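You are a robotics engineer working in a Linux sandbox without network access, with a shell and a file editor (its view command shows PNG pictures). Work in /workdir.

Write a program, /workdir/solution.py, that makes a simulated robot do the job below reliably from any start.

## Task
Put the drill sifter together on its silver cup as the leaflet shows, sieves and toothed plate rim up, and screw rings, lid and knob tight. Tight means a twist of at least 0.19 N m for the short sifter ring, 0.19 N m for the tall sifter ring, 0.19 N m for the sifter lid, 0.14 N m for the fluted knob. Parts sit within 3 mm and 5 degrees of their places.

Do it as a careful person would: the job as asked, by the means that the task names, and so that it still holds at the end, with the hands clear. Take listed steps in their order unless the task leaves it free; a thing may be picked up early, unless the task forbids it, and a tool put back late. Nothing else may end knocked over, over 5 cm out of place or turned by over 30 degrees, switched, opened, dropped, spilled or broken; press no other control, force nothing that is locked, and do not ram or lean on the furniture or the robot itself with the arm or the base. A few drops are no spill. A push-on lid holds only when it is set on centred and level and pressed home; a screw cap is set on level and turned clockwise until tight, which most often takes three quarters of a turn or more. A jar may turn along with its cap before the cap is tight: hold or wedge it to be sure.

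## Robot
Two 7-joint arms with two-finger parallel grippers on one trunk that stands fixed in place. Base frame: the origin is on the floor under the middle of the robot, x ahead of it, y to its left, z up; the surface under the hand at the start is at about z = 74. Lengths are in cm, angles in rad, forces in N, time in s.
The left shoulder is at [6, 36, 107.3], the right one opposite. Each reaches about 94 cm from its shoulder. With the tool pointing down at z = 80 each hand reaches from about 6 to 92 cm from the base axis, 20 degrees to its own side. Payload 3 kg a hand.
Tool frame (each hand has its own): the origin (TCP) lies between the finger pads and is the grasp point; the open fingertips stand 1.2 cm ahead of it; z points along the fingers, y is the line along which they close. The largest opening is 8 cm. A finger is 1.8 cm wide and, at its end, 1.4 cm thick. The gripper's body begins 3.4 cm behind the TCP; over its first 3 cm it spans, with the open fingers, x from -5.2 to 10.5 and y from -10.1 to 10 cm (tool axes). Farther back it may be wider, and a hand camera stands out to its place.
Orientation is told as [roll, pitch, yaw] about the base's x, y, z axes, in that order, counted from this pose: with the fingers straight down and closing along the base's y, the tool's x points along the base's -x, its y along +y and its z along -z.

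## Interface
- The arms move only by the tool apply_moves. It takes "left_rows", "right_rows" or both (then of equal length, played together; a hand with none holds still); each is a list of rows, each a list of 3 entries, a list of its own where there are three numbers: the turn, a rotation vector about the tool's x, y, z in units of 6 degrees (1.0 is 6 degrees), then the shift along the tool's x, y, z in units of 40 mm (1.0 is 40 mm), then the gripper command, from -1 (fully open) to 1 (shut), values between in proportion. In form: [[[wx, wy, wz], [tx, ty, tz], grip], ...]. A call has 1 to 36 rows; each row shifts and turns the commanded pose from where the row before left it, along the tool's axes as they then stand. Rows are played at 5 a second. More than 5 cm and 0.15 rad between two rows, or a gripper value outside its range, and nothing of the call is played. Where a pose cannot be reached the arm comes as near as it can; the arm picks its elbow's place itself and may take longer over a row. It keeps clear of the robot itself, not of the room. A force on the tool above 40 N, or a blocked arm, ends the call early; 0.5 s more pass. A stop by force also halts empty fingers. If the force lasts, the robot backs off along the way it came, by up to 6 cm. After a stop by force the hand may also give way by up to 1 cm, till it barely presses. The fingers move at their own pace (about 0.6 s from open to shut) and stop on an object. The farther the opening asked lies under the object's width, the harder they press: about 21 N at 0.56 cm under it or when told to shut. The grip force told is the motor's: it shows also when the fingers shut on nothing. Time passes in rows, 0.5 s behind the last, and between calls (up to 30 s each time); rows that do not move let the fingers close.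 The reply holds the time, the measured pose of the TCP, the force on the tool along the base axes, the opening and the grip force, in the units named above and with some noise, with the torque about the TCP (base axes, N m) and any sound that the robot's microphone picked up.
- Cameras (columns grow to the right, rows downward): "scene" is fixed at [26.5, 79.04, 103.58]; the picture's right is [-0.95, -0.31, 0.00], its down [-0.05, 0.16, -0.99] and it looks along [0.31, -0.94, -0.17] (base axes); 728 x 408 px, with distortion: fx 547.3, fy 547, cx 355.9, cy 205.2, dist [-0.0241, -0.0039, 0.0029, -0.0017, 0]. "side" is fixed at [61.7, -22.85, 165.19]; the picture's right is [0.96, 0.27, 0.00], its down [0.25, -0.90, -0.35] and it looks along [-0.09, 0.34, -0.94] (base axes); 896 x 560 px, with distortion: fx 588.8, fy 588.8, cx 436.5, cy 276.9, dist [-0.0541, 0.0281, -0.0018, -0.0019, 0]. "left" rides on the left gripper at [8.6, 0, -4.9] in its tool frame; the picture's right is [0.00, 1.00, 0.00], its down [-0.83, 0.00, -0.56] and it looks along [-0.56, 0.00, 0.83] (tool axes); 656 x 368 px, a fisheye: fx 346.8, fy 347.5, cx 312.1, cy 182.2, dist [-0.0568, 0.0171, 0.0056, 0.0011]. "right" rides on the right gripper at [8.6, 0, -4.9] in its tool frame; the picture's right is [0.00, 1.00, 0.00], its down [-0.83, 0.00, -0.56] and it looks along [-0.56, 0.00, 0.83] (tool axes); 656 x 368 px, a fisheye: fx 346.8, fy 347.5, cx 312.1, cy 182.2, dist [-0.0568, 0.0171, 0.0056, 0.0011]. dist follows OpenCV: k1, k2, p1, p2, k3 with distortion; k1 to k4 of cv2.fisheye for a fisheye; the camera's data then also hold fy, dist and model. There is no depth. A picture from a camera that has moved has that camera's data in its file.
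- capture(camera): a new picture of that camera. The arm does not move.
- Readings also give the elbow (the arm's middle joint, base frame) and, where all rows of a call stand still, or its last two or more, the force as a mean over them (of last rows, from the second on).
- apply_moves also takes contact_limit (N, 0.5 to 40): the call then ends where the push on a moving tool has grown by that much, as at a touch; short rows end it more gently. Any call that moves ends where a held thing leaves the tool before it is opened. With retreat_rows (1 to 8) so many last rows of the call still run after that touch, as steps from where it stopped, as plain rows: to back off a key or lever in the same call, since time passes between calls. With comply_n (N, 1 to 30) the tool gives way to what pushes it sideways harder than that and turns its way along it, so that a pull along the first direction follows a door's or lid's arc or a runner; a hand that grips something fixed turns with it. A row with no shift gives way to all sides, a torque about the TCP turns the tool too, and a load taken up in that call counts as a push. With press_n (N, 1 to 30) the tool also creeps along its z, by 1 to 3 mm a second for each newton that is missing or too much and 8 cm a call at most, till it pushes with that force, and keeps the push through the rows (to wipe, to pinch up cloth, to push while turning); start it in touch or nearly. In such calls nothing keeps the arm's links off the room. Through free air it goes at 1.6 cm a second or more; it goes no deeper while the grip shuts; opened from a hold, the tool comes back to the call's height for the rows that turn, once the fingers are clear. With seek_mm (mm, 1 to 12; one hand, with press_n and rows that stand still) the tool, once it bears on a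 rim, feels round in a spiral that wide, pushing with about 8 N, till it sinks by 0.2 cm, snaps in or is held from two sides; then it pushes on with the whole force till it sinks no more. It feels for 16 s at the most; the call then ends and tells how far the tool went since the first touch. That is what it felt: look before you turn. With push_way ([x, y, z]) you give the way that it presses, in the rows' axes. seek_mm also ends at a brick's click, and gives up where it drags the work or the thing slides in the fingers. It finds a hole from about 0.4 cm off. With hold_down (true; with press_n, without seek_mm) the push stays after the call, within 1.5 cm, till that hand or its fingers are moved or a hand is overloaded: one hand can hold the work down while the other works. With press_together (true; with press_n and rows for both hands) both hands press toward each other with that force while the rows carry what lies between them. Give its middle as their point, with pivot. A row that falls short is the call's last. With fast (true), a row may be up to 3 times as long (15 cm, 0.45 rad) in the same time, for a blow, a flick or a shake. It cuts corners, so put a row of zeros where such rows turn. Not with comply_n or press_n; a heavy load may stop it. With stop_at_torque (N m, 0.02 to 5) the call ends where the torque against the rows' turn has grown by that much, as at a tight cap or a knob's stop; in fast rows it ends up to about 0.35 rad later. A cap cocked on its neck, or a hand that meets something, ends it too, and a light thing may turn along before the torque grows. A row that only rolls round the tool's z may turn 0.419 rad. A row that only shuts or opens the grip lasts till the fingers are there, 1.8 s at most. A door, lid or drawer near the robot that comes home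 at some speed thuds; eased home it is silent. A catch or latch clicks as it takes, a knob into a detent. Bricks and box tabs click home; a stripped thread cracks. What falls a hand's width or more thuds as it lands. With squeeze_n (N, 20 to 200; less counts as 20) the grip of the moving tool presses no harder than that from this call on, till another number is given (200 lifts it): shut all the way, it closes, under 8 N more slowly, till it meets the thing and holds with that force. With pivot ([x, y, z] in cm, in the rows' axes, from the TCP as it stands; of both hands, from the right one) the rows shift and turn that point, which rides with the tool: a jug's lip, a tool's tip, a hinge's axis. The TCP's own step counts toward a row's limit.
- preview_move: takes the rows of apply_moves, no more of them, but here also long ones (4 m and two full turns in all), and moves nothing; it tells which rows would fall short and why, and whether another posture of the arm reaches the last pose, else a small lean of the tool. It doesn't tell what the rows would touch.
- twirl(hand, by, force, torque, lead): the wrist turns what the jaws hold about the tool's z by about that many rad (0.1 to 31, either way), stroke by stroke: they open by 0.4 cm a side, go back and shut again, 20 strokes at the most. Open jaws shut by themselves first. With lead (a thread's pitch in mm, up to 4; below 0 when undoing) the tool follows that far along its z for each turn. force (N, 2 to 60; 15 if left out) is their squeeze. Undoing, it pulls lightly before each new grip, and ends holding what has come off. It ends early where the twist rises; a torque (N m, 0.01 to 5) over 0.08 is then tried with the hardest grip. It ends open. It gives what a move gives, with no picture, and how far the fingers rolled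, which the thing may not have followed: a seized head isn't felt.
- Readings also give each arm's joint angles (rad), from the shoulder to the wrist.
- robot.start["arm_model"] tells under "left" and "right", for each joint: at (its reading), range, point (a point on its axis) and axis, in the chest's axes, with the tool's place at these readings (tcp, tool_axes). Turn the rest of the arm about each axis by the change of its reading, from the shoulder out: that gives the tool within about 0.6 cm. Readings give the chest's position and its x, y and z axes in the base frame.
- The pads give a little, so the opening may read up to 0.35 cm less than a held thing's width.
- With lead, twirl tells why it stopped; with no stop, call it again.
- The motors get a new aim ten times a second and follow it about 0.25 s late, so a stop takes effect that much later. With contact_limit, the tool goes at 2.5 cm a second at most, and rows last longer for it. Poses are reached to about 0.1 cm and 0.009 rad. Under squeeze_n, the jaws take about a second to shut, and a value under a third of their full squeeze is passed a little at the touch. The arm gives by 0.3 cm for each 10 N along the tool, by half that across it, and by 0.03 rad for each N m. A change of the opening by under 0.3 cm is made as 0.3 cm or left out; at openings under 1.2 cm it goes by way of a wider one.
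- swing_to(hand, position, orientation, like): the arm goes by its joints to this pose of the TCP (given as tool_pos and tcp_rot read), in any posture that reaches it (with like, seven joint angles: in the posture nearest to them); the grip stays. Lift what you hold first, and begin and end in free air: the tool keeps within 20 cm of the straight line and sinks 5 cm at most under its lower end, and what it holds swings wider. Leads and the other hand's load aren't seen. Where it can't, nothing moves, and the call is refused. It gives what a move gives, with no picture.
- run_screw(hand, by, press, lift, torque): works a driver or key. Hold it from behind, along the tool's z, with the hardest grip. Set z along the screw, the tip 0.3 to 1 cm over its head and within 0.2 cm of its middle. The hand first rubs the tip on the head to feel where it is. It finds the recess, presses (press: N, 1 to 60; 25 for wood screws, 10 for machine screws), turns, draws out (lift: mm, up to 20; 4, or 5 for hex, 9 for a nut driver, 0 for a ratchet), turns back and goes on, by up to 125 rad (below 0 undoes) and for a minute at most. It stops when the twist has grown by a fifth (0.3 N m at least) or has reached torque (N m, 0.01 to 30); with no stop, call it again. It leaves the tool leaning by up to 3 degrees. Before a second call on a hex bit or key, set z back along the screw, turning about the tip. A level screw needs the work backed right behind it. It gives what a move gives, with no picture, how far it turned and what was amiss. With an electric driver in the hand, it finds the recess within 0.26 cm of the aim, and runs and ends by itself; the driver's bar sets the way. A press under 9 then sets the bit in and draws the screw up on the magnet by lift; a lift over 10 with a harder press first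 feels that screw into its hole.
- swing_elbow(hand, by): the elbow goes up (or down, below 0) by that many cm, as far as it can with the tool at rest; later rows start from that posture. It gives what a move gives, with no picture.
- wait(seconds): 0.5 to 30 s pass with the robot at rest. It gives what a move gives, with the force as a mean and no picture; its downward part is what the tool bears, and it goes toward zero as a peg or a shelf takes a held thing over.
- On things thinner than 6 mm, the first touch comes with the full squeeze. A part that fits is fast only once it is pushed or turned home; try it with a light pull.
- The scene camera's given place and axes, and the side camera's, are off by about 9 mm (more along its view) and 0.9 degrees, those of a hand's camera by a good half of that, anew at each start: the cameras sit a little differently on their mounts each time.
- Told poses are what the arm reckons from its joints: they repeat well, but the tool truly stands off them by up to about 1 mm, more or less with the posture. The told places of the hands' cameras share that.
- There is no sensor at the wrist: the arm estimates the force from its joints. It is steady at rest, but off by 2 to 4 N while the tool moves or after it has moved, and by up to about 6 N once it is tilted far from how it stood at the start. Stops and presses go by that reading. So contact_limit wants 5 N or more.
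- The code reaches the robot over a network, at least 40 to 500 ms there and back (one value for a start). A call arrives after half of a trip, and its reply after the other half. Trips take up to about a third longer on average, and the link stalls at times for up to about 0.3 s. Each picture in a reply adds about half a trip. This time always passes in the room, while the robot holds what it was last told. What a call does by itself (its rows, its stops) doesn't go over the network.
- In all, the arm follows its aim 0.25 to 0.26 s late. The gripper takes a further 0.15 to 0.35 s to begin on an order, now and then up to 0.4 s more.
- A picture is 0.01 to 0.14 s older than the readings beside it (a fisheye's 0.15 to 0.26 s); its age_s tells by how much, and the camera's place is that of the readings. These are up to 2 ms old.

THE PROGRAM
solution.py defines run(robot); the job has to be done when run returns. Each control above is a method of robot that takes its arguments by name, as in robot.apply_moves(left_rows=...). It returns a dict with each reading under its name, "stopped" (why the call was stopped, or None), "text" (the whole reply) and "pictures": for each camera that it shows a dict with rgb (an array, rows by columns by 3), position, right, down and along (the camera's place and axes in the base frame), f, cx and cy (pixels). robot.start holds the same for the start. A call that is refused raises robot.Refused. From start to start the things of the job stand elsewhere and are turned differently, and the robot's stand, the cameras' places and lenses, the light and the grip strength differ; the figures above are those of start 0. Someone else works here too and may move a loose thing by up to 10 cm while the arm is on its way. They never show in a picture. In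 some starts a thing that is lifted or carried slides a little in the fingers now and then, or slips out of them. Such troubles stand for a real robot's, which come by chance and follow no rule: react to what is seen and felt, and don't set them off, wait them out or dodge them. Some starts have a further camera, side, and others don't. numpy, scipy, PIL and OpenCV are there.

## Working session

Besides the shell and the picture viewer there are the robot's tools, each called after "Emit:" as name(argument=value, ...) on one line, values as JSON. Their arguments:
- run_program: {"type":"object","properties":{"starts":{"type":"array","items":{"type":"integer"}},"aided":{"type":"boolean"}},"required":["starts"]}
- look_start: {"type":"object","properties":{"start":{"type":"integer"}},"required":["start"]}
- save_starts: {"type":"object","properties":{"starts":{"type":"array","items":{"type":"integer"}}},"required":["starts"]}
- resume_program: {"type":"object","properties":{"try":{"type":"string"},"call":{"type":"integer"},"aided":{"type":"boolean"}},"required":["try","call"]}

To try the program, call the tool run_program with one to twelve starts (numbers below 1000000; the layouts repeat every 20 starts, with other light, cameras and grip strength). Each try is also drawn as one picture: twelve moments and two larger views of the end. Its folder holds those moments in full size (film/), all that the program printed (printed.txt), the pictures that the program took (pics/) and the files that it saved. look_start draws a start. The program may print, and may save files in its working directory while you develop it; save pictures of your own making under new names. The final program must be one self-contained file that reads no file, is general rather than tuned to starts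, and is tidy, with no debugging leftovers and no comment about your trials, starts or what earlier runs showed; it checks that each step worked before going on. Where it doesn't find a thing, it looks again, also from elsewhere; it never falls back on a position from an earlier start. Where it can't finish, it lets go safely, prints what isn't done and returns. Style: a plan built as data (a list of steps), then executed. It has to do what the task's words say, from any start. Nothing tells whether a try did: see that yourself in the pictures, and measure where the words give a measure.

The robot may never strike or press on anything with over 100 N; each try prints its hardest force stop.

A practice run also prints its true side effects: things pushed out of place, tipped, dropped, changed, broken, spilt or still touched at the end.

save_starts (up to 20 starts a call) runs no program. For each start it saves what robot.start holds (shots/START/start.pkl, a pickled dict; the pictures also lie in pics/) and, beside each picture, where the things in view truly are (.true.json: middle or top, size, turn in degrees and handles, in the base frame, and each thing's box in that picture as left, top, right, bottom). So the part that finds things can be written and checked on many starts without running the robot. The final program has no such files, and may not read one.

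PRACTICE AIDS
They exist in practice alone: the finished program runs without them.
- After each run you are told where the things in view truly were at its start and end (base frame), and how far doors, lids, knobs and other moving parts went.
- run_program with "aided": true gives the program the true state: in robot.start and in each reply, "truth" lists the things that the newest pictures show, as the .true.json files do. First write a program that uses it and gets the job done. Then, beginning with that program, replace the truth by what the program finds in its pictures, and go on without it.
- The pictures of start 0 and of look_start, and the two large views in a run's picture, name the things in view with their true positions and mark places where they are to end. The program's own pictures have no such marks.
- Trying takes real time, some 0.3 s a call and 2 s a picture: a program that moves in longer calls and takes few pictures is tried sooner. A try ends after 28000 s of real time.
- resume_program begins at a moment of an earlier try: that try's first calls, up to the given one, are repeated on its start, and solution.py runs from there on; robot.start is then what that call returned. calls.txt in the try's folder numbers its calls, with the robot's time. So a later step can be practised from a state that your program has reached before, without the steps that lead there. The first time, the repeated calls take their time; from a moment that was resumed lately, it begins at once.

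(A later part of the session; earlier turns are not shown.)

```bash
cd /workdir/dev && ls -la && cat build.sh && cat p1_head.py p2_vision.py
```

```text
total 180
drwxr-xr-x 2 agent agent  4096 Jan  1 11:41 .
drwxr-xr-x 8 agent agent  4096 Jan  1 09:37 ..
-rwxr-xr-x 1 agent agent   284 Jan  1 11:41 build.sh
-rw-r--r-- 1 agent agent   279 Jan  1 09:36 common.py
-rw-r--r-- 1 agent agent   418 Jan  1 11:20 data.py
-rw-r--r-- 1 agent agent  1086 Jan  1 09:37 e1.py
-rw-r--r-- 1 agent agent  1808 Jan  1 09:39 e2.py
-rw-r--r-- 1 agent agent   583 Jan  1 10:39 e3.py
-rw-r--r-- 1 agent agent  1330 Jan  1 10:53 e4.py
-rw-r--r-- 1 agent agent  1812 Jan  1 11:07 e5.py
-rw-r--r-- 1 agent agent  2421 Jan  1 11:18 e6.py
-rwxr-xr-x 1 agent agent    63 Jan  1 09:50 last.sh
-rw-r--r-- 1 agent agent  2792 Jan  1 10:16 lib0.py
-rw-r--r-- 1 agent agent 44283 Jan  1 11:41 main.py
-rw-r--r-- 1 agent agent  2447 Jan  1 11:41 p1_head.py
-rw-r--r-- 1 agent agent 12706 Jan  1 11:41 p2_vision.py
-rw-r--r-- 1 agent agent  7373 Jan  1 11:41 p3_move.py
-rw-r--r-- 1 agent agent 21757 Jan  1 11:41 p4_job.py
-rw-r--r-- 1 agent agent  1271 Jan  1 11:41 t1.py
-rw-r--r-- 1 agent agent  1089 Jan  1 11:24 t2.py
-rw-r--r-- 1 agent agent   437 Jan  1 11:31 t3.py
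-rw-r--r-- 1 agent agent  1278 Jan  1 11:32 t4.py
-rw-r--r-- 1 agent agent  3289 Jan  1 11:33 t5.py
-rw-r--r-- 1 agent agent   860 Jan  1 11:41 t6.py
-rw-r--r-- 1 agent agent  5094 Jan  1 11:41 wrap.py
#!/bin/bash
cd /workdir/dev; cat p1_head.py p2_vision.py p3_move.py p4_job.py > main.py
if [ "$1" = final ]; then cp main.py ../solution.py; else cat main.py $1 wrap.py > ../solution.py; fi
python -m pyflakes main.py 2>/dev/null; python -c "exec(open('/workdir/solution.py').read())"
"""Assemble the drill sifter on its silver cup and screw it tight.

Lengths are in cm, angles in rad, forces in N. A part's place is the middle of its foot.
"""
import copy
from dataclasses import dataclass, replace

import cv2
import numpy as np
from scipy.optimize import least_squares
from scipy.spatial.transform import Rotation

TABLE = 74.0
UP = np.array([0.0, 0.0, 1.0])


# ---------------------------------------------------------------- parts and plan

@dataclass(frozen=True)
class Thread:
    turns: float        # from the first touch to tight
    twist: float        # N m that count as tight
    face: float         # height over the part's foot of the face that the fingertips drive
    spread: float       # the opening that puts the fingertips on that face


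@dataclass(frozen=True)
class Part:
    name: str
    colour: str
    outline: tuple      # the cylinders that show in its colour: (radius, from height, to height)
    radius: float
    height: float
    hold: float         # height of the TCP over its foot when it is gripped
    seat: float         # height of its foot over the table in the finished sifter
    thread: Thread = None


DISC = ((2.186, 0.09, 1.075),)
CUP = Part('cup', 'silver', ((2.73, 3.36, 3.4), (2.42, 3.4, 4.12)), 2.8, 4.1, 2.6, 0.0)
FINE = Part('fine sieve', 'yellow', DISC, 2.2, 1.2, 1.9, 3.6)
SHORT = Part('short ring', 'purple', ((2.76, 0.05, 2.41), (2.467, 2.41, 3.07)), 2.8, 3.1, 2.1, 3.4,
             Thread(3, 0.19, 3.1, 3.6))
COARSE = Part('coarse sieve', 'blue', DISC, 2.2, 1.2, 1.9, 6.0)
TALL = Part('tall ring', 'pink', ((2.79, 0.07, 3.33), (2.467, 3.33, 4.08)), 2.8, 4.1, 3.0, 5.8,
            Thread(3, 0.19, 4.1, 3.6))
PLATE = Part('toothed plate', 'green', DISC, 2.2, 1.2, 1.9, 9.4)
LID = Part('lid', 'teal', ((2.75, 0.01, 1.845),), 2.8, 2.8, 1.7, 9.2, Thread(3, 0.19, 2.0, 4.0))
KNOB = Part('knob', 'black', ((1.33, 0.03, 1.86),), 1.4, 2.0, 1.8, 11.15, Thread(6, 0.14, 2.0, 1.6))
PARTS = (CUP, FINE, SHORT, COARSE, TALL, PLATE, LID, KNOB)
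THREAD_DEPTH = 0.6      # by this much a screwed part sinks from its first touch
SEAT_DEPTH = 0.5        # so deep a disc lies in the neck under it

PLAN = [
    ('survey', None),
    ('lay_in', FINE),
    ('screw_on', SHORT),
    ('lay_in', COARSE),
    ('screw_on', TALL),
    ('lay_in', PLATE),
    ('screw_on', LID),
    ('screw_on', KNOB),
]


class Trouble(Exception):
    """A step did not go as it should; it may be tried again."""


# ---------------------------------------------------------------- seeing

LEAFLET_WIDTH = 42.0
WOOD_RGB = np.array([0.66, 0.50, 0.32], np.float32)
MOUNT_SPREAD = np.array([0.3, 0.3, 0.8, 0.006, 0.006, 0.006])
# Hue, saturation and value ranges once the table is balanced to WOOD_RGB. The first range
# tells a part from the others; the rest take in its wall, which mirrors the wood.
COLOURS = {
    'wood': [((20, 42), (0.36, 0.72), (0.28, 9))],
    'table': [((22, 40), (0.40, 0.68), (0.42, 9))],
    'paper': [((0, 360), (0.0, 0.33), (0.45, 9))],
    'silver': [((0, 360), (0.0, 0.33), (0.04, 9))],
    'black': [((0, 360), (0.0, 0.33), (0.0, 0.42)), ((-30, 60), (0.0, 1), (0.0, 0.2))],
    'yellow': [((37, 60), (0.60, 1), (0.10, 9))],
    'green': [((85, 138), (0.35, 1), (0.05, 9)), ((55, 145), (0.25, 1), (0.02, 9))],
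    'teal': [((145, 195), (0.30, 1), (0.05, 9)), ((55, 200), (0.15, 1), (0.02, 9))],
    'blue': [((205, 250), (0.20, 1), (0.05, 9)), ((195, 262), (0.10, 1), (0.02, 9))],
    'purple': [((255, 320), (0.25, 1), (0.04, 9)), ((250, 378), (0.20, 1), (0.02, 9))],
    'pink': [((325, 365), (0.25, 1), (0.10, 9)), ((320, 380), (0.25, 1), (0.05, 9))],
}


def unit(v):
    return v / (np.linalg.norm(v, axis=-1, keepdims=True) + 1e-12)


def sample(image, pixels):
    """The image at the given pixels (an array of rows by columns by 2), 0 outside."""
    return cv2.remap(image, np.ascontiguousarray(pixels, np.float32), None, cv2.INTER_LINEAR)


def about_z(angle):
    return Rotation.from_rotvec([0.0, 0.0, angle]).as_matrix()


def leaning(lean):
    """The axes of a part that is tipped by this rotation vector about x and y."""
    return Rotation.from_rotvec([lean[0], lean[1], 0.0]).as_matrix()


def camera_pose(picture, mount):
    """The camera's place and axes, with the told ones corrected by its mount's shift and turn."""
    axes = np.array([picture['right'], picture['down'], picture['along']], float)
    origin = np.asarray(picture['position'], float) + mount[:3] @ axes
    return origin, Rotation.from_rotvec(mount[3:]).as_matrix().T @ axes


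@dataclass
class Sighting:
    foot: np.ndarray
    lean: np.ndarray
    cover: float        # the share of the outline's round that the picture bears out


class View:
    """One picture of a hand's fisheye camera."""

    def __init__(self, picture, mount):
        self.origin, self.axes = camera_pose(picture, mount)
        self.focal = np.array([picture['f'], picture.get('fy', picture['f'])])
        self.middle = np.array([picture['cx'], picture['cy']])
        self.angles = np.linspace(0, 1.5, 1500)
        self.radii = self.angles * np.polyval([*picture['dist'][3::-1], 1], self.angles ** 2)
        rgb = cv2.GaussianBlur(np.asarray(picture['rgb'], np.float32) / 255, (0, 0), 0.7)
        wood = self.within(cv2.cvtColor(rgb, cv2.COLOR_RGB2HSV), ((15, 50), (0.35, 0.75), (0.3, 1)))
        if wood.mean() > 0.03:
            rgb = rgb * (WOOD_RGB / np.median(rgb[wood], axis=0))
        self.rgb = rgb.astype(np.float32)
        self.hsv = cv2.cvtColor(self.rgb, cv2.COLOR_RGB2HSV)
        self.borders = {}

    @staticmethod
    def within(hsv, ranges):
        (h0, h1), (s0, s1), (v0, v1) = ranges
        h, s, v = np.moveaxis(hsv, -1, 0)
        return ((h - h0) % 360 <= h1 - h0) & (s >= s0) & (s <= s1) & (v >= v0) & (v <= v1)

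    def mask(self, colour, walls=False):
        ranges = COLOURS[colour] if walls else COLOURS[colour][:1]
        return np.any([self.within(self.hsv, r) for r in ranges], axis=0).astype(np.float32)

    def pixels(self, points):
        q = (points - self.origin) @ self.axes.T
        angle = np.arctan2(np.hypot(q[..., 0], q[..., 1]), q[..., 2])
        radius = np.interp(angle, self.angles, self.radii)
        return self.middle + self.focal * unit(q[..., :2]) * radius[..., None]

    def rays(self, pixels):
        q = (pixels - self.middle) / self.focal
        angle = np.interp(np.linalg.norm(q, axis=-1), self.radii, self.angles)[..., None]
        return np.concatenate([unit(q) * np.sin(angle), np.cos(angle)], -1) @ self.axes

    def in_frame(self, origin, axes):
        """The same view with its places told in another frame."""
        other = copy.copy(self)
        other.origin, other.axes = (self.origin - origin) @ axes, self.axes @ axes
        return other

    def from_above(self, colours, xs, ys, z):
        """Where the level plane at z shows each of these colours, on the grid of xs by ys."""
        x, y = np.meshgrid(xs, ys, indexing='ij')
        pixels = self.pixels(np.dstack([x, y, np.full_like(x, z)]))
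        return [sample(self.mask(colour), pixels) for colour in colours]

    def border(self, colour):
        """The border of a colour: its points, to a fraction of a pixel, and outward normals."""
        if colour not in self.borders:
            soft = cv2.GaussianBlur(self.mask(colour, walls=True), (0, 0), 1.3)
            solid = (soft > 0.5).astype(np.uint8)
            edge = solid > cv2.erode(solid, cv2.getStructuringElement(cv2.MORPH_CROSS, (3, 3)))
            edge[:4] = edge[-4:] = edge[:, :4] = edge[:, -4:] = False
            points = np.argwhere(edge)[:30000, ::-1].astype(float)
            normals = -unit(np.stack([np.gradient(soft, axis=a)[edge][:30000] for a in (1, 0)], -1))
            if len(points):
                steps = np.arange(-2.5, 3.6, 0.5)
                across = sample(self.rgb, points[:, None] + steps[:, None] * normals[:, None])
                change = np.linalg.norm(across[:, 2:] - across[:, :-2], axis=-1)
                weight = np.maximum(change - 0.7 * change.max(1, keepdims=True), 0) + 1e-9
                points = points + normals * (weight @ steps[1:-1] / weight.sum(1))[:, None]
            self.borders[colour] = points, normals
        return self.borders[colour]

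    def outside(self, part, foot, lean, rays):
        """By how far each ray passes the part's outline; below 0 where it hits the part."""
        axes = leaning(lean)
        start, way = (self.origin - foot) @ axes, rays @ axes
        nearest = -(way[:, :2] @ start[:2]) / (way[:, 0] ** 2 + way[:, 1] ** 2 + 1e-12)
        gaps = []
        for radius, low, high in part.outline:
            ends = (np.array([[low], [high]]) - start[2]) / (way[:, 2] + 1e-12)
            point = start[:2] + np.clip(nearest, ends.min(0), ends.max(0))[:, None] * way[:, :2]
            slant = np.sqrt(way[:, 2] ** 2 / (way[:, 2] ** 2 + np.sum(way[:, :2] * unit(point), 1) ** 2))
            gaps.append((np.linalg.norm(point, axis=1) - radius) * slant)
        return np.min(gaps, axis=0)

    def fit(self, part, foot, spread, lean=(0.0, 0.0), gate=0.5):
        """Fit the part's outline near this pose; spread bounds x, y, z and the two leans."""
        guess, spread = np.array([*foot, *lean], float), np.asarray(spread, float)
        points, normals = self.border(part.colour)
        rays = self.rays(points)
        near = np.abs(self.outside(part, guess[:3], guess[3:], rays)) < 2 * gate + 0.5
        points, normals, rays = points[near], normals[near], rays[near]
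        beyond = self.rays(points + normals)
        pixel = np.linalg.norm(guess[:3] - self.origin) / self.focal[0]

        def gaps(change, which):
            pose = guess + change * spread
            return self.outside(part, pose[:3], pose[3:], which)

        change = np.zeros(5)
        for width in (gate, gate * 0.6, gate * 0.35, gate * 0.2, 0, 0):
            width = max(width, 1.5 * pixel)
            gap = gaps(change, rays)
            used = (np.abs(gap) < width) & (gaps(change, beyond) - gap > 0.6 * pixel)
            if used.sum() < 12:
                return Sighting(guess[:3], guess[3:], 0.0)
            change = least_squares(
                lambda c: np.r_[np.arcsinh(2 * gaps(c, rays[used]) / width) * width / pixel / 4, c],
                change, method='lm', diff_step=None, max_nfev=40).x
        pose = guess + change * spread
        middle = pose[:3] + leaning(pose[3:])[:, 2] * (part.outline[0][1] + part.outline[-1][2]) / 2
        spokes = points[used] - self.pixels(middle)
        sectors = np.bincount((np.arctan2(*spokes.T) % (2 * np.pi) / (2 * np.pi) * 24).astype(int))
        enough = 0.4 * np.linalg.norm(spokes, axis=1).mean() * 2 * np.pi / 24
        return Sighting(pose[:3], pose[3:], np.minimum(sectors / enough, 1).sum() / 24)

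    def find(self, part, z, near=(57, 0), within=(40, 55), taken=()):
        """How well the likeliest place matches the part upright at height z, and that place."""
        cell = 0.2
        xs, ys = (np.arange(m - w, m + w, cell) for m, w in zip(near, within))
        radius, _, top = part.outline[-1]
        r = np.hypot(*np.mgrid[-28:29, -28:29]) * cell
        own, wood = self.from_above((part.colour, 'wood'), xs, ys, z + top)

        def share(seen, inner, outer):
            band = ((r >= inner) & (r < outer)).astype(np.float32)
            return cv2.filter2D(seen, -1, band / band.sum(), borderType=cv2.BORDER_CONSTANT)

        inner = 0 if part in (CUP, LID, KNOB) else radius - 0.3
        score = share(own, inner, radius) - share(own, part.radius + 0.3, part.radius + 1.2)
        score *= np.minimum(share(wood, part.radius + 0.8, part.radius + 2.5) / 0.4, 1)
        for x, y, extent in taken:
            score[np.hypot(xs[:, None] - x, ys - y) < extent] = 0
        i, j = np.unravel_index(score.argmax(), score.shape)
        return score[i, j], np.array([xs[i], ys[j], z])


def solve_mount(pictures, part, foot):
    """The camera's mount from pictures of one part at rest, and the worst misfit left (cm)."""
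    mount, place = np.zeros(6), foot[:2]
    for _ in range(2):
        views = [View(picture, mount) for picture in pictures]
        seen = [view.fit(part, view.find(part, foot[2], place, (9, 9))[1], (1, 1, 1, 0, 0)) for view in views]
        if min(sighting.cover for sighting in seen) < 0.6:
            return mount, np.inf
        offsets = [view.axes @ (sighting.foot - view.origin) for view, sighting in zip(views, seen)]

        def misfits(guess):
            errors = []
            for picture, offset in zip(pictures, offsets):
                origin, axes = camera_pose(picture, guess[:6])
                error = axes @ (np.array([*guess[6:], foot[2]]) - origin) - offset
                errors.append(error - 0.85 * unit(offset) * (error @ unit(offset)))
            return np.array(errors)

        best = least_squares(lambda g: np.r_[misfits(g).ravel() / 0.015, g[:6] / MOUNT_SPREAD],
                             np.r_[mount, place], x_scale=[1, 1, 1, 0.05, 0.05, 0.05, 1, 1]).x
        mount, place = best[:6], best[6:]
    return mount, np.linalg.norm(misfits(best), axis=1).max()


def find_table(views):
    """The outline of the table's top, as far as the views show it."""
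    xs, ys = np.arange(15, 105, 0.5), np.arange(-60, 65, 0.5)
    seen = np.max([view.from_above(['table'], xs, ys, TABLE)[0] for view in views], axis=0) > 0.5
    seen = cv2.morphologyEx(seen.astype(np.uint8), cv2.MORPH_OPEN, np.ones((7, 7)))
    shapes = cv2.findContours(seen, cv2.RETR_EXTERNAL, cv2.CHAIN_APPROX_SIMPLE)[0]
    if not shapes:
        return None
    corners = cv2.convexHull(max(shapes, key=cv2.contourArea))[:, 0]
    return np.float32(np.c_[xs[corners[:, 1]], ys[corners[:, 0]]])


def find_leaflet(views):
    """The two ends of the leaflet's front edge (as wide as it may be, if partly hidden), or None."""
    xs, ys = np.arange(40, 100, 0.25), np.arange(-55, 60, 0.5)
    edge = np.zeros((len(xs) - 8, len(ys)), bool)
    for view in views:
        wood, paper = view.from_above(('wood', 'paper'), xs, ys, TABLE)
        edge |= (wood[:-8] > 0.5) & (cv2.blur(paper, (5, 5))[8:] > 0.8)
    rows, columns = np.nonzero(edge)
    points = np.c_[xs[rows + 4], ys[columns]]
    best = (0, None, None)
    for angle in np.arange(-0.35, 0.36, 0.02):
        depth, along = (points @ about_z(angle)[:2, :2]).T
        for line in np.arange(45, 95, 0.5):
            close = np.abs(depth - line) < 0.8
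            covered = np.unique(np.round(along[close]))
            if len(covered) >= best[0]:
                counts = np.searchsorted(covered, covered + LEAFLET_WIDTH + 2) - np.arange(len(covered))
                if len(covered) and counts.max() + close.sum() * 1e-4 > best[0]:
                    span = covered[counts.argmax():][:counts.max()]
                    best = (counts.max() + close.sum() * 1e-4, angle, (np.median(depth[close]), span))
    if best[0] < 15:
        return None
    line, span = best[2]
    ends = (min(span[0], span[-1] - LEAFLET_WIDTH), max(span[-1], span[0] + LEAFLET_WIDTH))
    return np.array([[line, end] for end in ends]) @ about_z(best[1])[:2, :2].T
```

```bash
cd /workdir/dev && cat p3_move.py wrap.py
```

```text
# ---------------------------------------------------------------- moving
# A pose is [x, y, z, yaw, lean about x, lean about y]; with no lean the fingers point down.

FINGERS_DOWN = np.diag([-1.0, 1.0, -1.0])
FINGERTIP = 1.22        # from the TCP to the ends of the fingers
REACH = 76.0            # from the shoulder, with the fingers down
ROLL_SPAN = 2.6         # the wrist rolls this far to either side of its middle
GIVE = 0.055            # cm that the aim must go deeper for each N of push


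def pose(place, yaw, lean=(0.0, 0.0)):
    return np.array([*place, yaw, *lean], float)


def frame(of):
    """The hand's own axes at a pose: z up along the fingers, x away from its camera."""
    return leaning(of[4:]) @ about_z(of[3])


def raised(of, by):
    return of + pose(UP * by, 0)


def distance(a, b):
    return np.hypot(a[0] - b[0], a[1] - b[1])


class Hand:
    def __init__(self, robot, side):
        self.robot, self.side = robot, side
        self.sign = 1 if side == 'left' else -1
        self.shoulder = np.array([6.0, 36.0 * self.sign])
        self.rest = pose((35, 48 * self.sign, 108), 0)
        self.reading = robot.start
        self.aim = self.measured()      # the commanded pose, which the rows go on from
        self.opening = 8.0
        self.rows = []
        self.mount = np.zeros(6)
        self.calibrated = False

    def read(self, name):
        return self.reading[f'{self.side}_{name}']

    def bearing(self, place):
        return np.arctan2(place[1] - self.shoulder[1], place[0] - self.shoulder[0])

    def yaws(self, place):
        """The lowest and the highest yaw that the wrist allows over a place."""
        middle = self.bearing(place) - 0.78 * self.sign
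        return middle - ROLL_SPAN, middle + ROLL_SPAN

    def reaches(self, place):
        return 22 <= distance(place, self.shoulder) <= REACH

    def measured(self):
        place = self.read('tool_pos')
        axes = Rotation.from_euler('xyz', self.read('tcp_rot')).as_matrix()
        lean = (unit(np.cross(UP, axes[:, 2])) * np.arccos(min(axes[2, 2], 1.0)))[:2]
        level = leaning(lean).T @ axes
        middle = np.mean(self.yaws(place))
        yaw = middle + (np.arctan2(level[1, 0], level[0, 0]) - middle + np.pi) % (2 * np.pi) - np.pi
        return pose(place, yaw, lean)

    def add(self, goal, step=4.5, turn=0.14):
        """Add rows that go straight to a pose."""
        start, way = self.aim, goal - self.aim
        count = max(np.linalg.norm(way[:3]) / step, (abs(way[3]) + np.linalg.norm(way[4:])) / turn)
        count = int(np.ceil(count - 1e-6))
        for i in range(1, count + 1):
            after = start + way * i / count
            axes = frame(self.aim) @ FINGERS_DOWN
            spin = Rotation.from_matrix(axes.T @ frame(after) @ FINGERS_DOWN).as_rotvec(degrees=True)
            shift = (after - self.aim)[:3] @ axes
            self.rows.append([np.round(spin / 6, 6).tolist(), np.round(shift / 4, 6).tolist(),
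                              1 - self.opening / 4])
            self.aim = after

    def add_roll(self, yaw, turn=0.41):
        self.add(pose(self.aim[:3], yaw, self.aim[4:]), turn=turn)

    def add_rest(self, count=1):
        self.rows += [[[0, 0, 0], [0, 0, 0], 1 - self.opening / 4]] * count

    def add_grip(self, opening):
        self.opening = opening
        self.add_rest()

    def play(self, **options):
        """Play the rows that were added; gives the reason if they were stopped."""
        rows, self.rows = self.rows, []
        for i in range(0, len(rows), 36):
            self.reading = self.robot.apply_moves(**{f'{self.side}_rows': rows[i:i + 36]}, **options)
            if self.reading['stopped']:
                self.aim = self.measured()
                return self.reading['stopped']
        return None

    def finish(self):
        """Play the rows that were added, which must run to their end."""
        stopped = self.play()
        if stopped:
            raise Trouble(f'the {self.side} hand was stopped: {stopped}')

    def move(self, *goals, step=4.5):
        """Go through free air by way of these poses, and come to rest."""
        for goal in goals:
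            self.add(goal, step)
        self.add_rest()
        self.finish()
        error = self.measured() - self.aim
        if np.linalg.norm(error[:3]) > 1 or np.linalg.norm(error[3:]) > 0.1:
            self.aim = self.measured()
            raise Trouble(f'the {self.side} hand fell short')
        self.aim = self.aim + error / 3

    def feel_down(self, near, depth):
        """Go to a pose, then slowly down by depth at most; tells whether something was touched."""
        self.add(near, step=0.5)
        self.add(raised(near, -depth), step=0.12)
        return self.play(contact_limit=6) is not None

    def picture(self):
        return self.robot.capture(camera=self.side)['pictures'][self.side]

    def look(self):
        return View(self.picture(), self.mount)


@dataclass
class Grasp:
    """How a part sits in the fingers: its foot and lean in the hand's own axes."""
    part: Part
    foot: np.ndarray
    lean: np.ndarray
    bias: np.ndarray    # by how much the outline fit misjudged those when it was taken

    def pose(self, place, yaw):
        """The hand's pose that stands the part upright with its foot at a place."""
        goal = pose(place, yaw, -about_z(yaw)[:2, :2] @ self.lean)
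        goal[:3] -= frame(goal) @ self.foot
        return goal

    def place(self, hand_pose):
        return hand_pose[:3] + frame(hand_pose) @ self.foot


# ---------------------------------------------------------------- keeping clear
# Obstacles are upright posts: rows of [x, y, radius, height of the top].

def leaflet_posts(edge):
    """The leaflet leans back from its front edge by 30 degrees."""
    along = unit(edge[1] - edge[0])
    back = np.array([along[1], -along[0]])
    return [(*(point + back * depth), 2.0, TABLE + min(26.5, 1.73 * depth))
            for point in np.linspace(*edge, 24) for depth in (0.8, *np.arange(2, 20, 1.5))]


def clearance(poses, opening, posts, load=None):
    """For each pose, the least gap between the posts and the hand with what it holds."""
    half = opening / 2
    boxes = [  # x from, x to, y from, y to (on either side), underside; in the hand's own axes
        (-0.9, 0.9, half, half + 1.4, -FINGERTIP),
        (-1.2, 1.2, half, half + 3.0, 1.0),
        (-3.3, 3.3, 0, 10.2, 3.4),
        (-11.4, 5.3, 0, 3.5, 3.4),
        (-7.0, 10.5, 0, 6.0, 10.2),
    ]
    if load:
        boxes.append((-load.radius, load.radius, 0, load.radius, -load.hold))
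    poses, posts = np.atleast_2d(poses)[:, None], np.reshape(posts, (-1, 4))
    dx, dy = posts[:, 0] - poses[..., 0], posts[:, 1] - poses[..., 1]
    cos, sin = np.cos(poses[..., 3]), np.sin(poses[..., 3])
    x, y = cos * dx + sin * dy, np.abs(cos * dy - sin * dx)
    gaps = [np.maximum(np.hypot(x - np.clip(x, x0, x1), y - np.clip(y, y0, y1)) - posts[:, 2],
                       poses[..., 2] + underside - posts[:, 3]) for x0, x1, y0, y1, underside in boxes]
    return np.min(gaps, axis=(0, 2), initial=99.0)


def along_route(route):
    """Poses at short steps along a route of poses."""
    return np.vstack([np.linspace(a, b, 2 + int(np.linalg.norm(b[:3] - a[:3]) + 10 * abs(b[3] - a[3])))
                      for a, b in zip(route, route[1:])])


# ======================================================== development wrapper
import pickle as _pk, sys as _sys, traceback as _tb
_N = {'cup':'sifter cup','fine sieve':'fine sieve','short ring':'short sifter ring','coarse sieve':'coarse sieve','tall ring':'tall sifter ring','toothed plate':'toothed plate','lid':'sifter lid','knob':'fluted knob'}
class _Robot:
    def __init__(s, robot):
        s.robot=robot; s.start=robot.start; s.Refused=robot.Refused; s.T={}; s.log=[]; s.n=0; s.time=0; s.job=None; s.note(robot.start); s.last=robot.start
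    def note(s, r):
        for t in r.get('truth') or []:
            o=s.T.get(t['name']); s.T[t['name']]=t
            held=s.job and s.job.grasp and _N[s.job.grasp.part.name]==t['name']
            if o and not held and np.linalg.norm(np.subtract(o['centre'],t['centre']))>.75: print(f"   ~ call {s.n}: {t['name']} {o['centre']} -> {t['centre']} tilt {t['tilt']}")
    def where(s): return [f.name for f in _tb.extract_stack() if f.name not in('wrapped','where','capture','apply_moves','<module>','run','_inner','play','finish','look','picture')][-3:]
    def apply_moves(s, **k):
        s.n+=1; r=s.robot.apply_moves(**k); s.time=r['time']; s.note(r); s.last=r
        s.log.append(dict(n=s.n,kind='move',at=s.where(),r={a:b for a,b in r.items() if a not in('text','truth')},T=dict(s.T),aim=s.job and s.job.hand.aim.copy(),side=s.job and s.job.hand.side))
        odd=[l for l in r['text'].split('\n') if 'sound' in l or 'reach' in l or 'short' in l]
        if odd or r['stopped'] and 'contact_limit' not in k: print(f'   ! call {s.n} {s.where()}',r['stopped'],odd)
        return r
    def capture(s, **k):
        s.n+=1; r=s.robot.capture(**k); s.note(r); j=s.job
        p=dict(r['pictures'][k['camera']]); p['rgb']=cv2.imencode('.png',p['rgb'])[1]
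        s.log.append(dict(n=s.n,kind='pic',at=s.where(),pic=p,T=dict(s.T),mount=j.hand.mount.copy(),side=j.hand.side,tool=j.hand.measured(),built=[q.name for q in j.built],site=j.places.get(CUP,np.zeros(3)).copy(),
            grasp=j.grasp and (j.grasp.part.name,j.grasp.foot.copy(),j.grasp.lean.copy(),j.grasp.bias.copy())))
        return r
    def __getattr__(s, a): return getattr(s.robot, a)
_R=None
def _f(v,k=2): return np.round(np.asarray(v,float),k).tolist()
def _t(p):
    t=_R.T.get(_N[p.name]); return f"{p.name[:6]}{t['centre'][:2]} z{t['foot_top_z'][0]} t{t['tilt']} y{t['yaw']:.0f}" if t else ''
def _rel(a,b):
    return round((_R.T[_N[a.name]]['yaw']-_R.T[_N[b.name]]['yaw']+180)%360-180) if _R.T else 0
_UNDER={SHORT:CUP,TALL:SHORT,LID:TALL,KNOB:LID}; _REL0={}
def _hook(cls,name,after):
    if not hasattr(cls,name): return
    f=getattr(cls,name)
    def wrapped(*a,**k):
        r=f(*a,**k)
        try: after(r,*a,**k)
        except Exception as e: print('hook',name,repr(e))
        return r
    setattr(cls,name,wrapped)
def _p(tag,*a): print(f'[{_R.n} t{_R.time:.0f}] {tag}',*a)
def _h(j): h=j.hand; return f"z{h.read('tool_pos')[2]} aim{h.aim[2]:.2f} F{h.read('wrist_force')[2]} M{h.read('moment')[2]}"
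def _next(j): return PARTS[min(len(j.built),7)]
def _seat(r,j,p,*a):
    if p in _UNDER: _REL0[p]=_rel(p,_UNDER[p])
    _p('seat',j.hand.side,_h(j),'est',_f(j.grasp.place(j.hand.measured())),_t(p),_t(CUP))
def _slack(p): return f"{p.name[:4]}{(_rel(p,_UNDER[p])-_REL0[p]+180)%360-180:+d}" if p in _REL0 else ''
_hook(Job,'survey',lambda r,j,*a:_p('survey',*[f"{p.name[:5]}{_f(j.places[p][:2],1)}" + (f"e{distance(j.places[p],_R.T[_N[p.name]]['centre']):.1f}" if _N[p.name] in _R.T else '') for p in j.places],'leaf',_f(j.furniture[40][:2],1) if len(j.furniture)>40 else None,_f(j.furniture[-13][:2],1),_R.T.get('leaflet',{}).get('centre')))
_hook(Job,'calibrate',lambda r,j:_p('cal',j.hand.side,_f(j.hand.mount[:3]),_f(np.degrees(j.hand.mount[3:]))))
_hook(Job,'close_fingers',lambda r,j,p,f,*a,**k:_p('grip',j.hand.side,p.name,r,_f(f),_t(p),'w',j.hand.read('width'),j.hand.read('grasp_force'),j.grasp and _f(j.grasp.bias)))
_hook(Job,'look_at_grasp',lambda r,j,v:(np.linalg.norm(r[:3])>.06 or abs(r[4])>.03) and j.grasp.bias.any() and _p('  slide',_f(r),_t(j.grasp.part)))
_hook(Job,'stack_offset',lambda r,j,v:r>.12 and _p('  stack off',round(r,2)))
_hook(Job,'set_down',lambda r,j,*a:_p('set down',_f(a[0]),_t(CUP)))
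_hook(Job,'seat',_seat)
_hook(Job,'stroke',lambda r,j,*a,**k:_p('  stroke',_h(j),f'touch{r:.2f}',_t(_next(j)),_slack(_next(j)),_t(CUP)))
_hook(Job,'lay_in',lambda r,j,p:_p('DONE',_t(p),'site',_f(j.site),_t(CUP)))
_hook(Job,'screw_on',lambda r,j,p:_p('DONE',_t(p),*map(_slack,_REL0),'site',_f(j.site),_t(CUP)))
_init=Job.__init__
def _newinit(j,robot): _init(j,robot); _R.job=j
Job.__init__=_newinit
_inner=run
def run(robot):
    global _R
    _R=_Robot(robot)
    import io,contextlib
    out=io.StringIO()
    with contextlib.redirect_stdout(out):
        try: _inner(_R)
        except Exception: print(_tb.format_exc())
        print('END',*map(_slack,_REL0),[p.name[:5] for p in _R.job.built])
    open('dev.txt','w').write(out.getvalue()); _pk.dump(_R.log,open('dev.pkl','wb'))
    print(out.getvalue().strip().split('\n')[-1])
```

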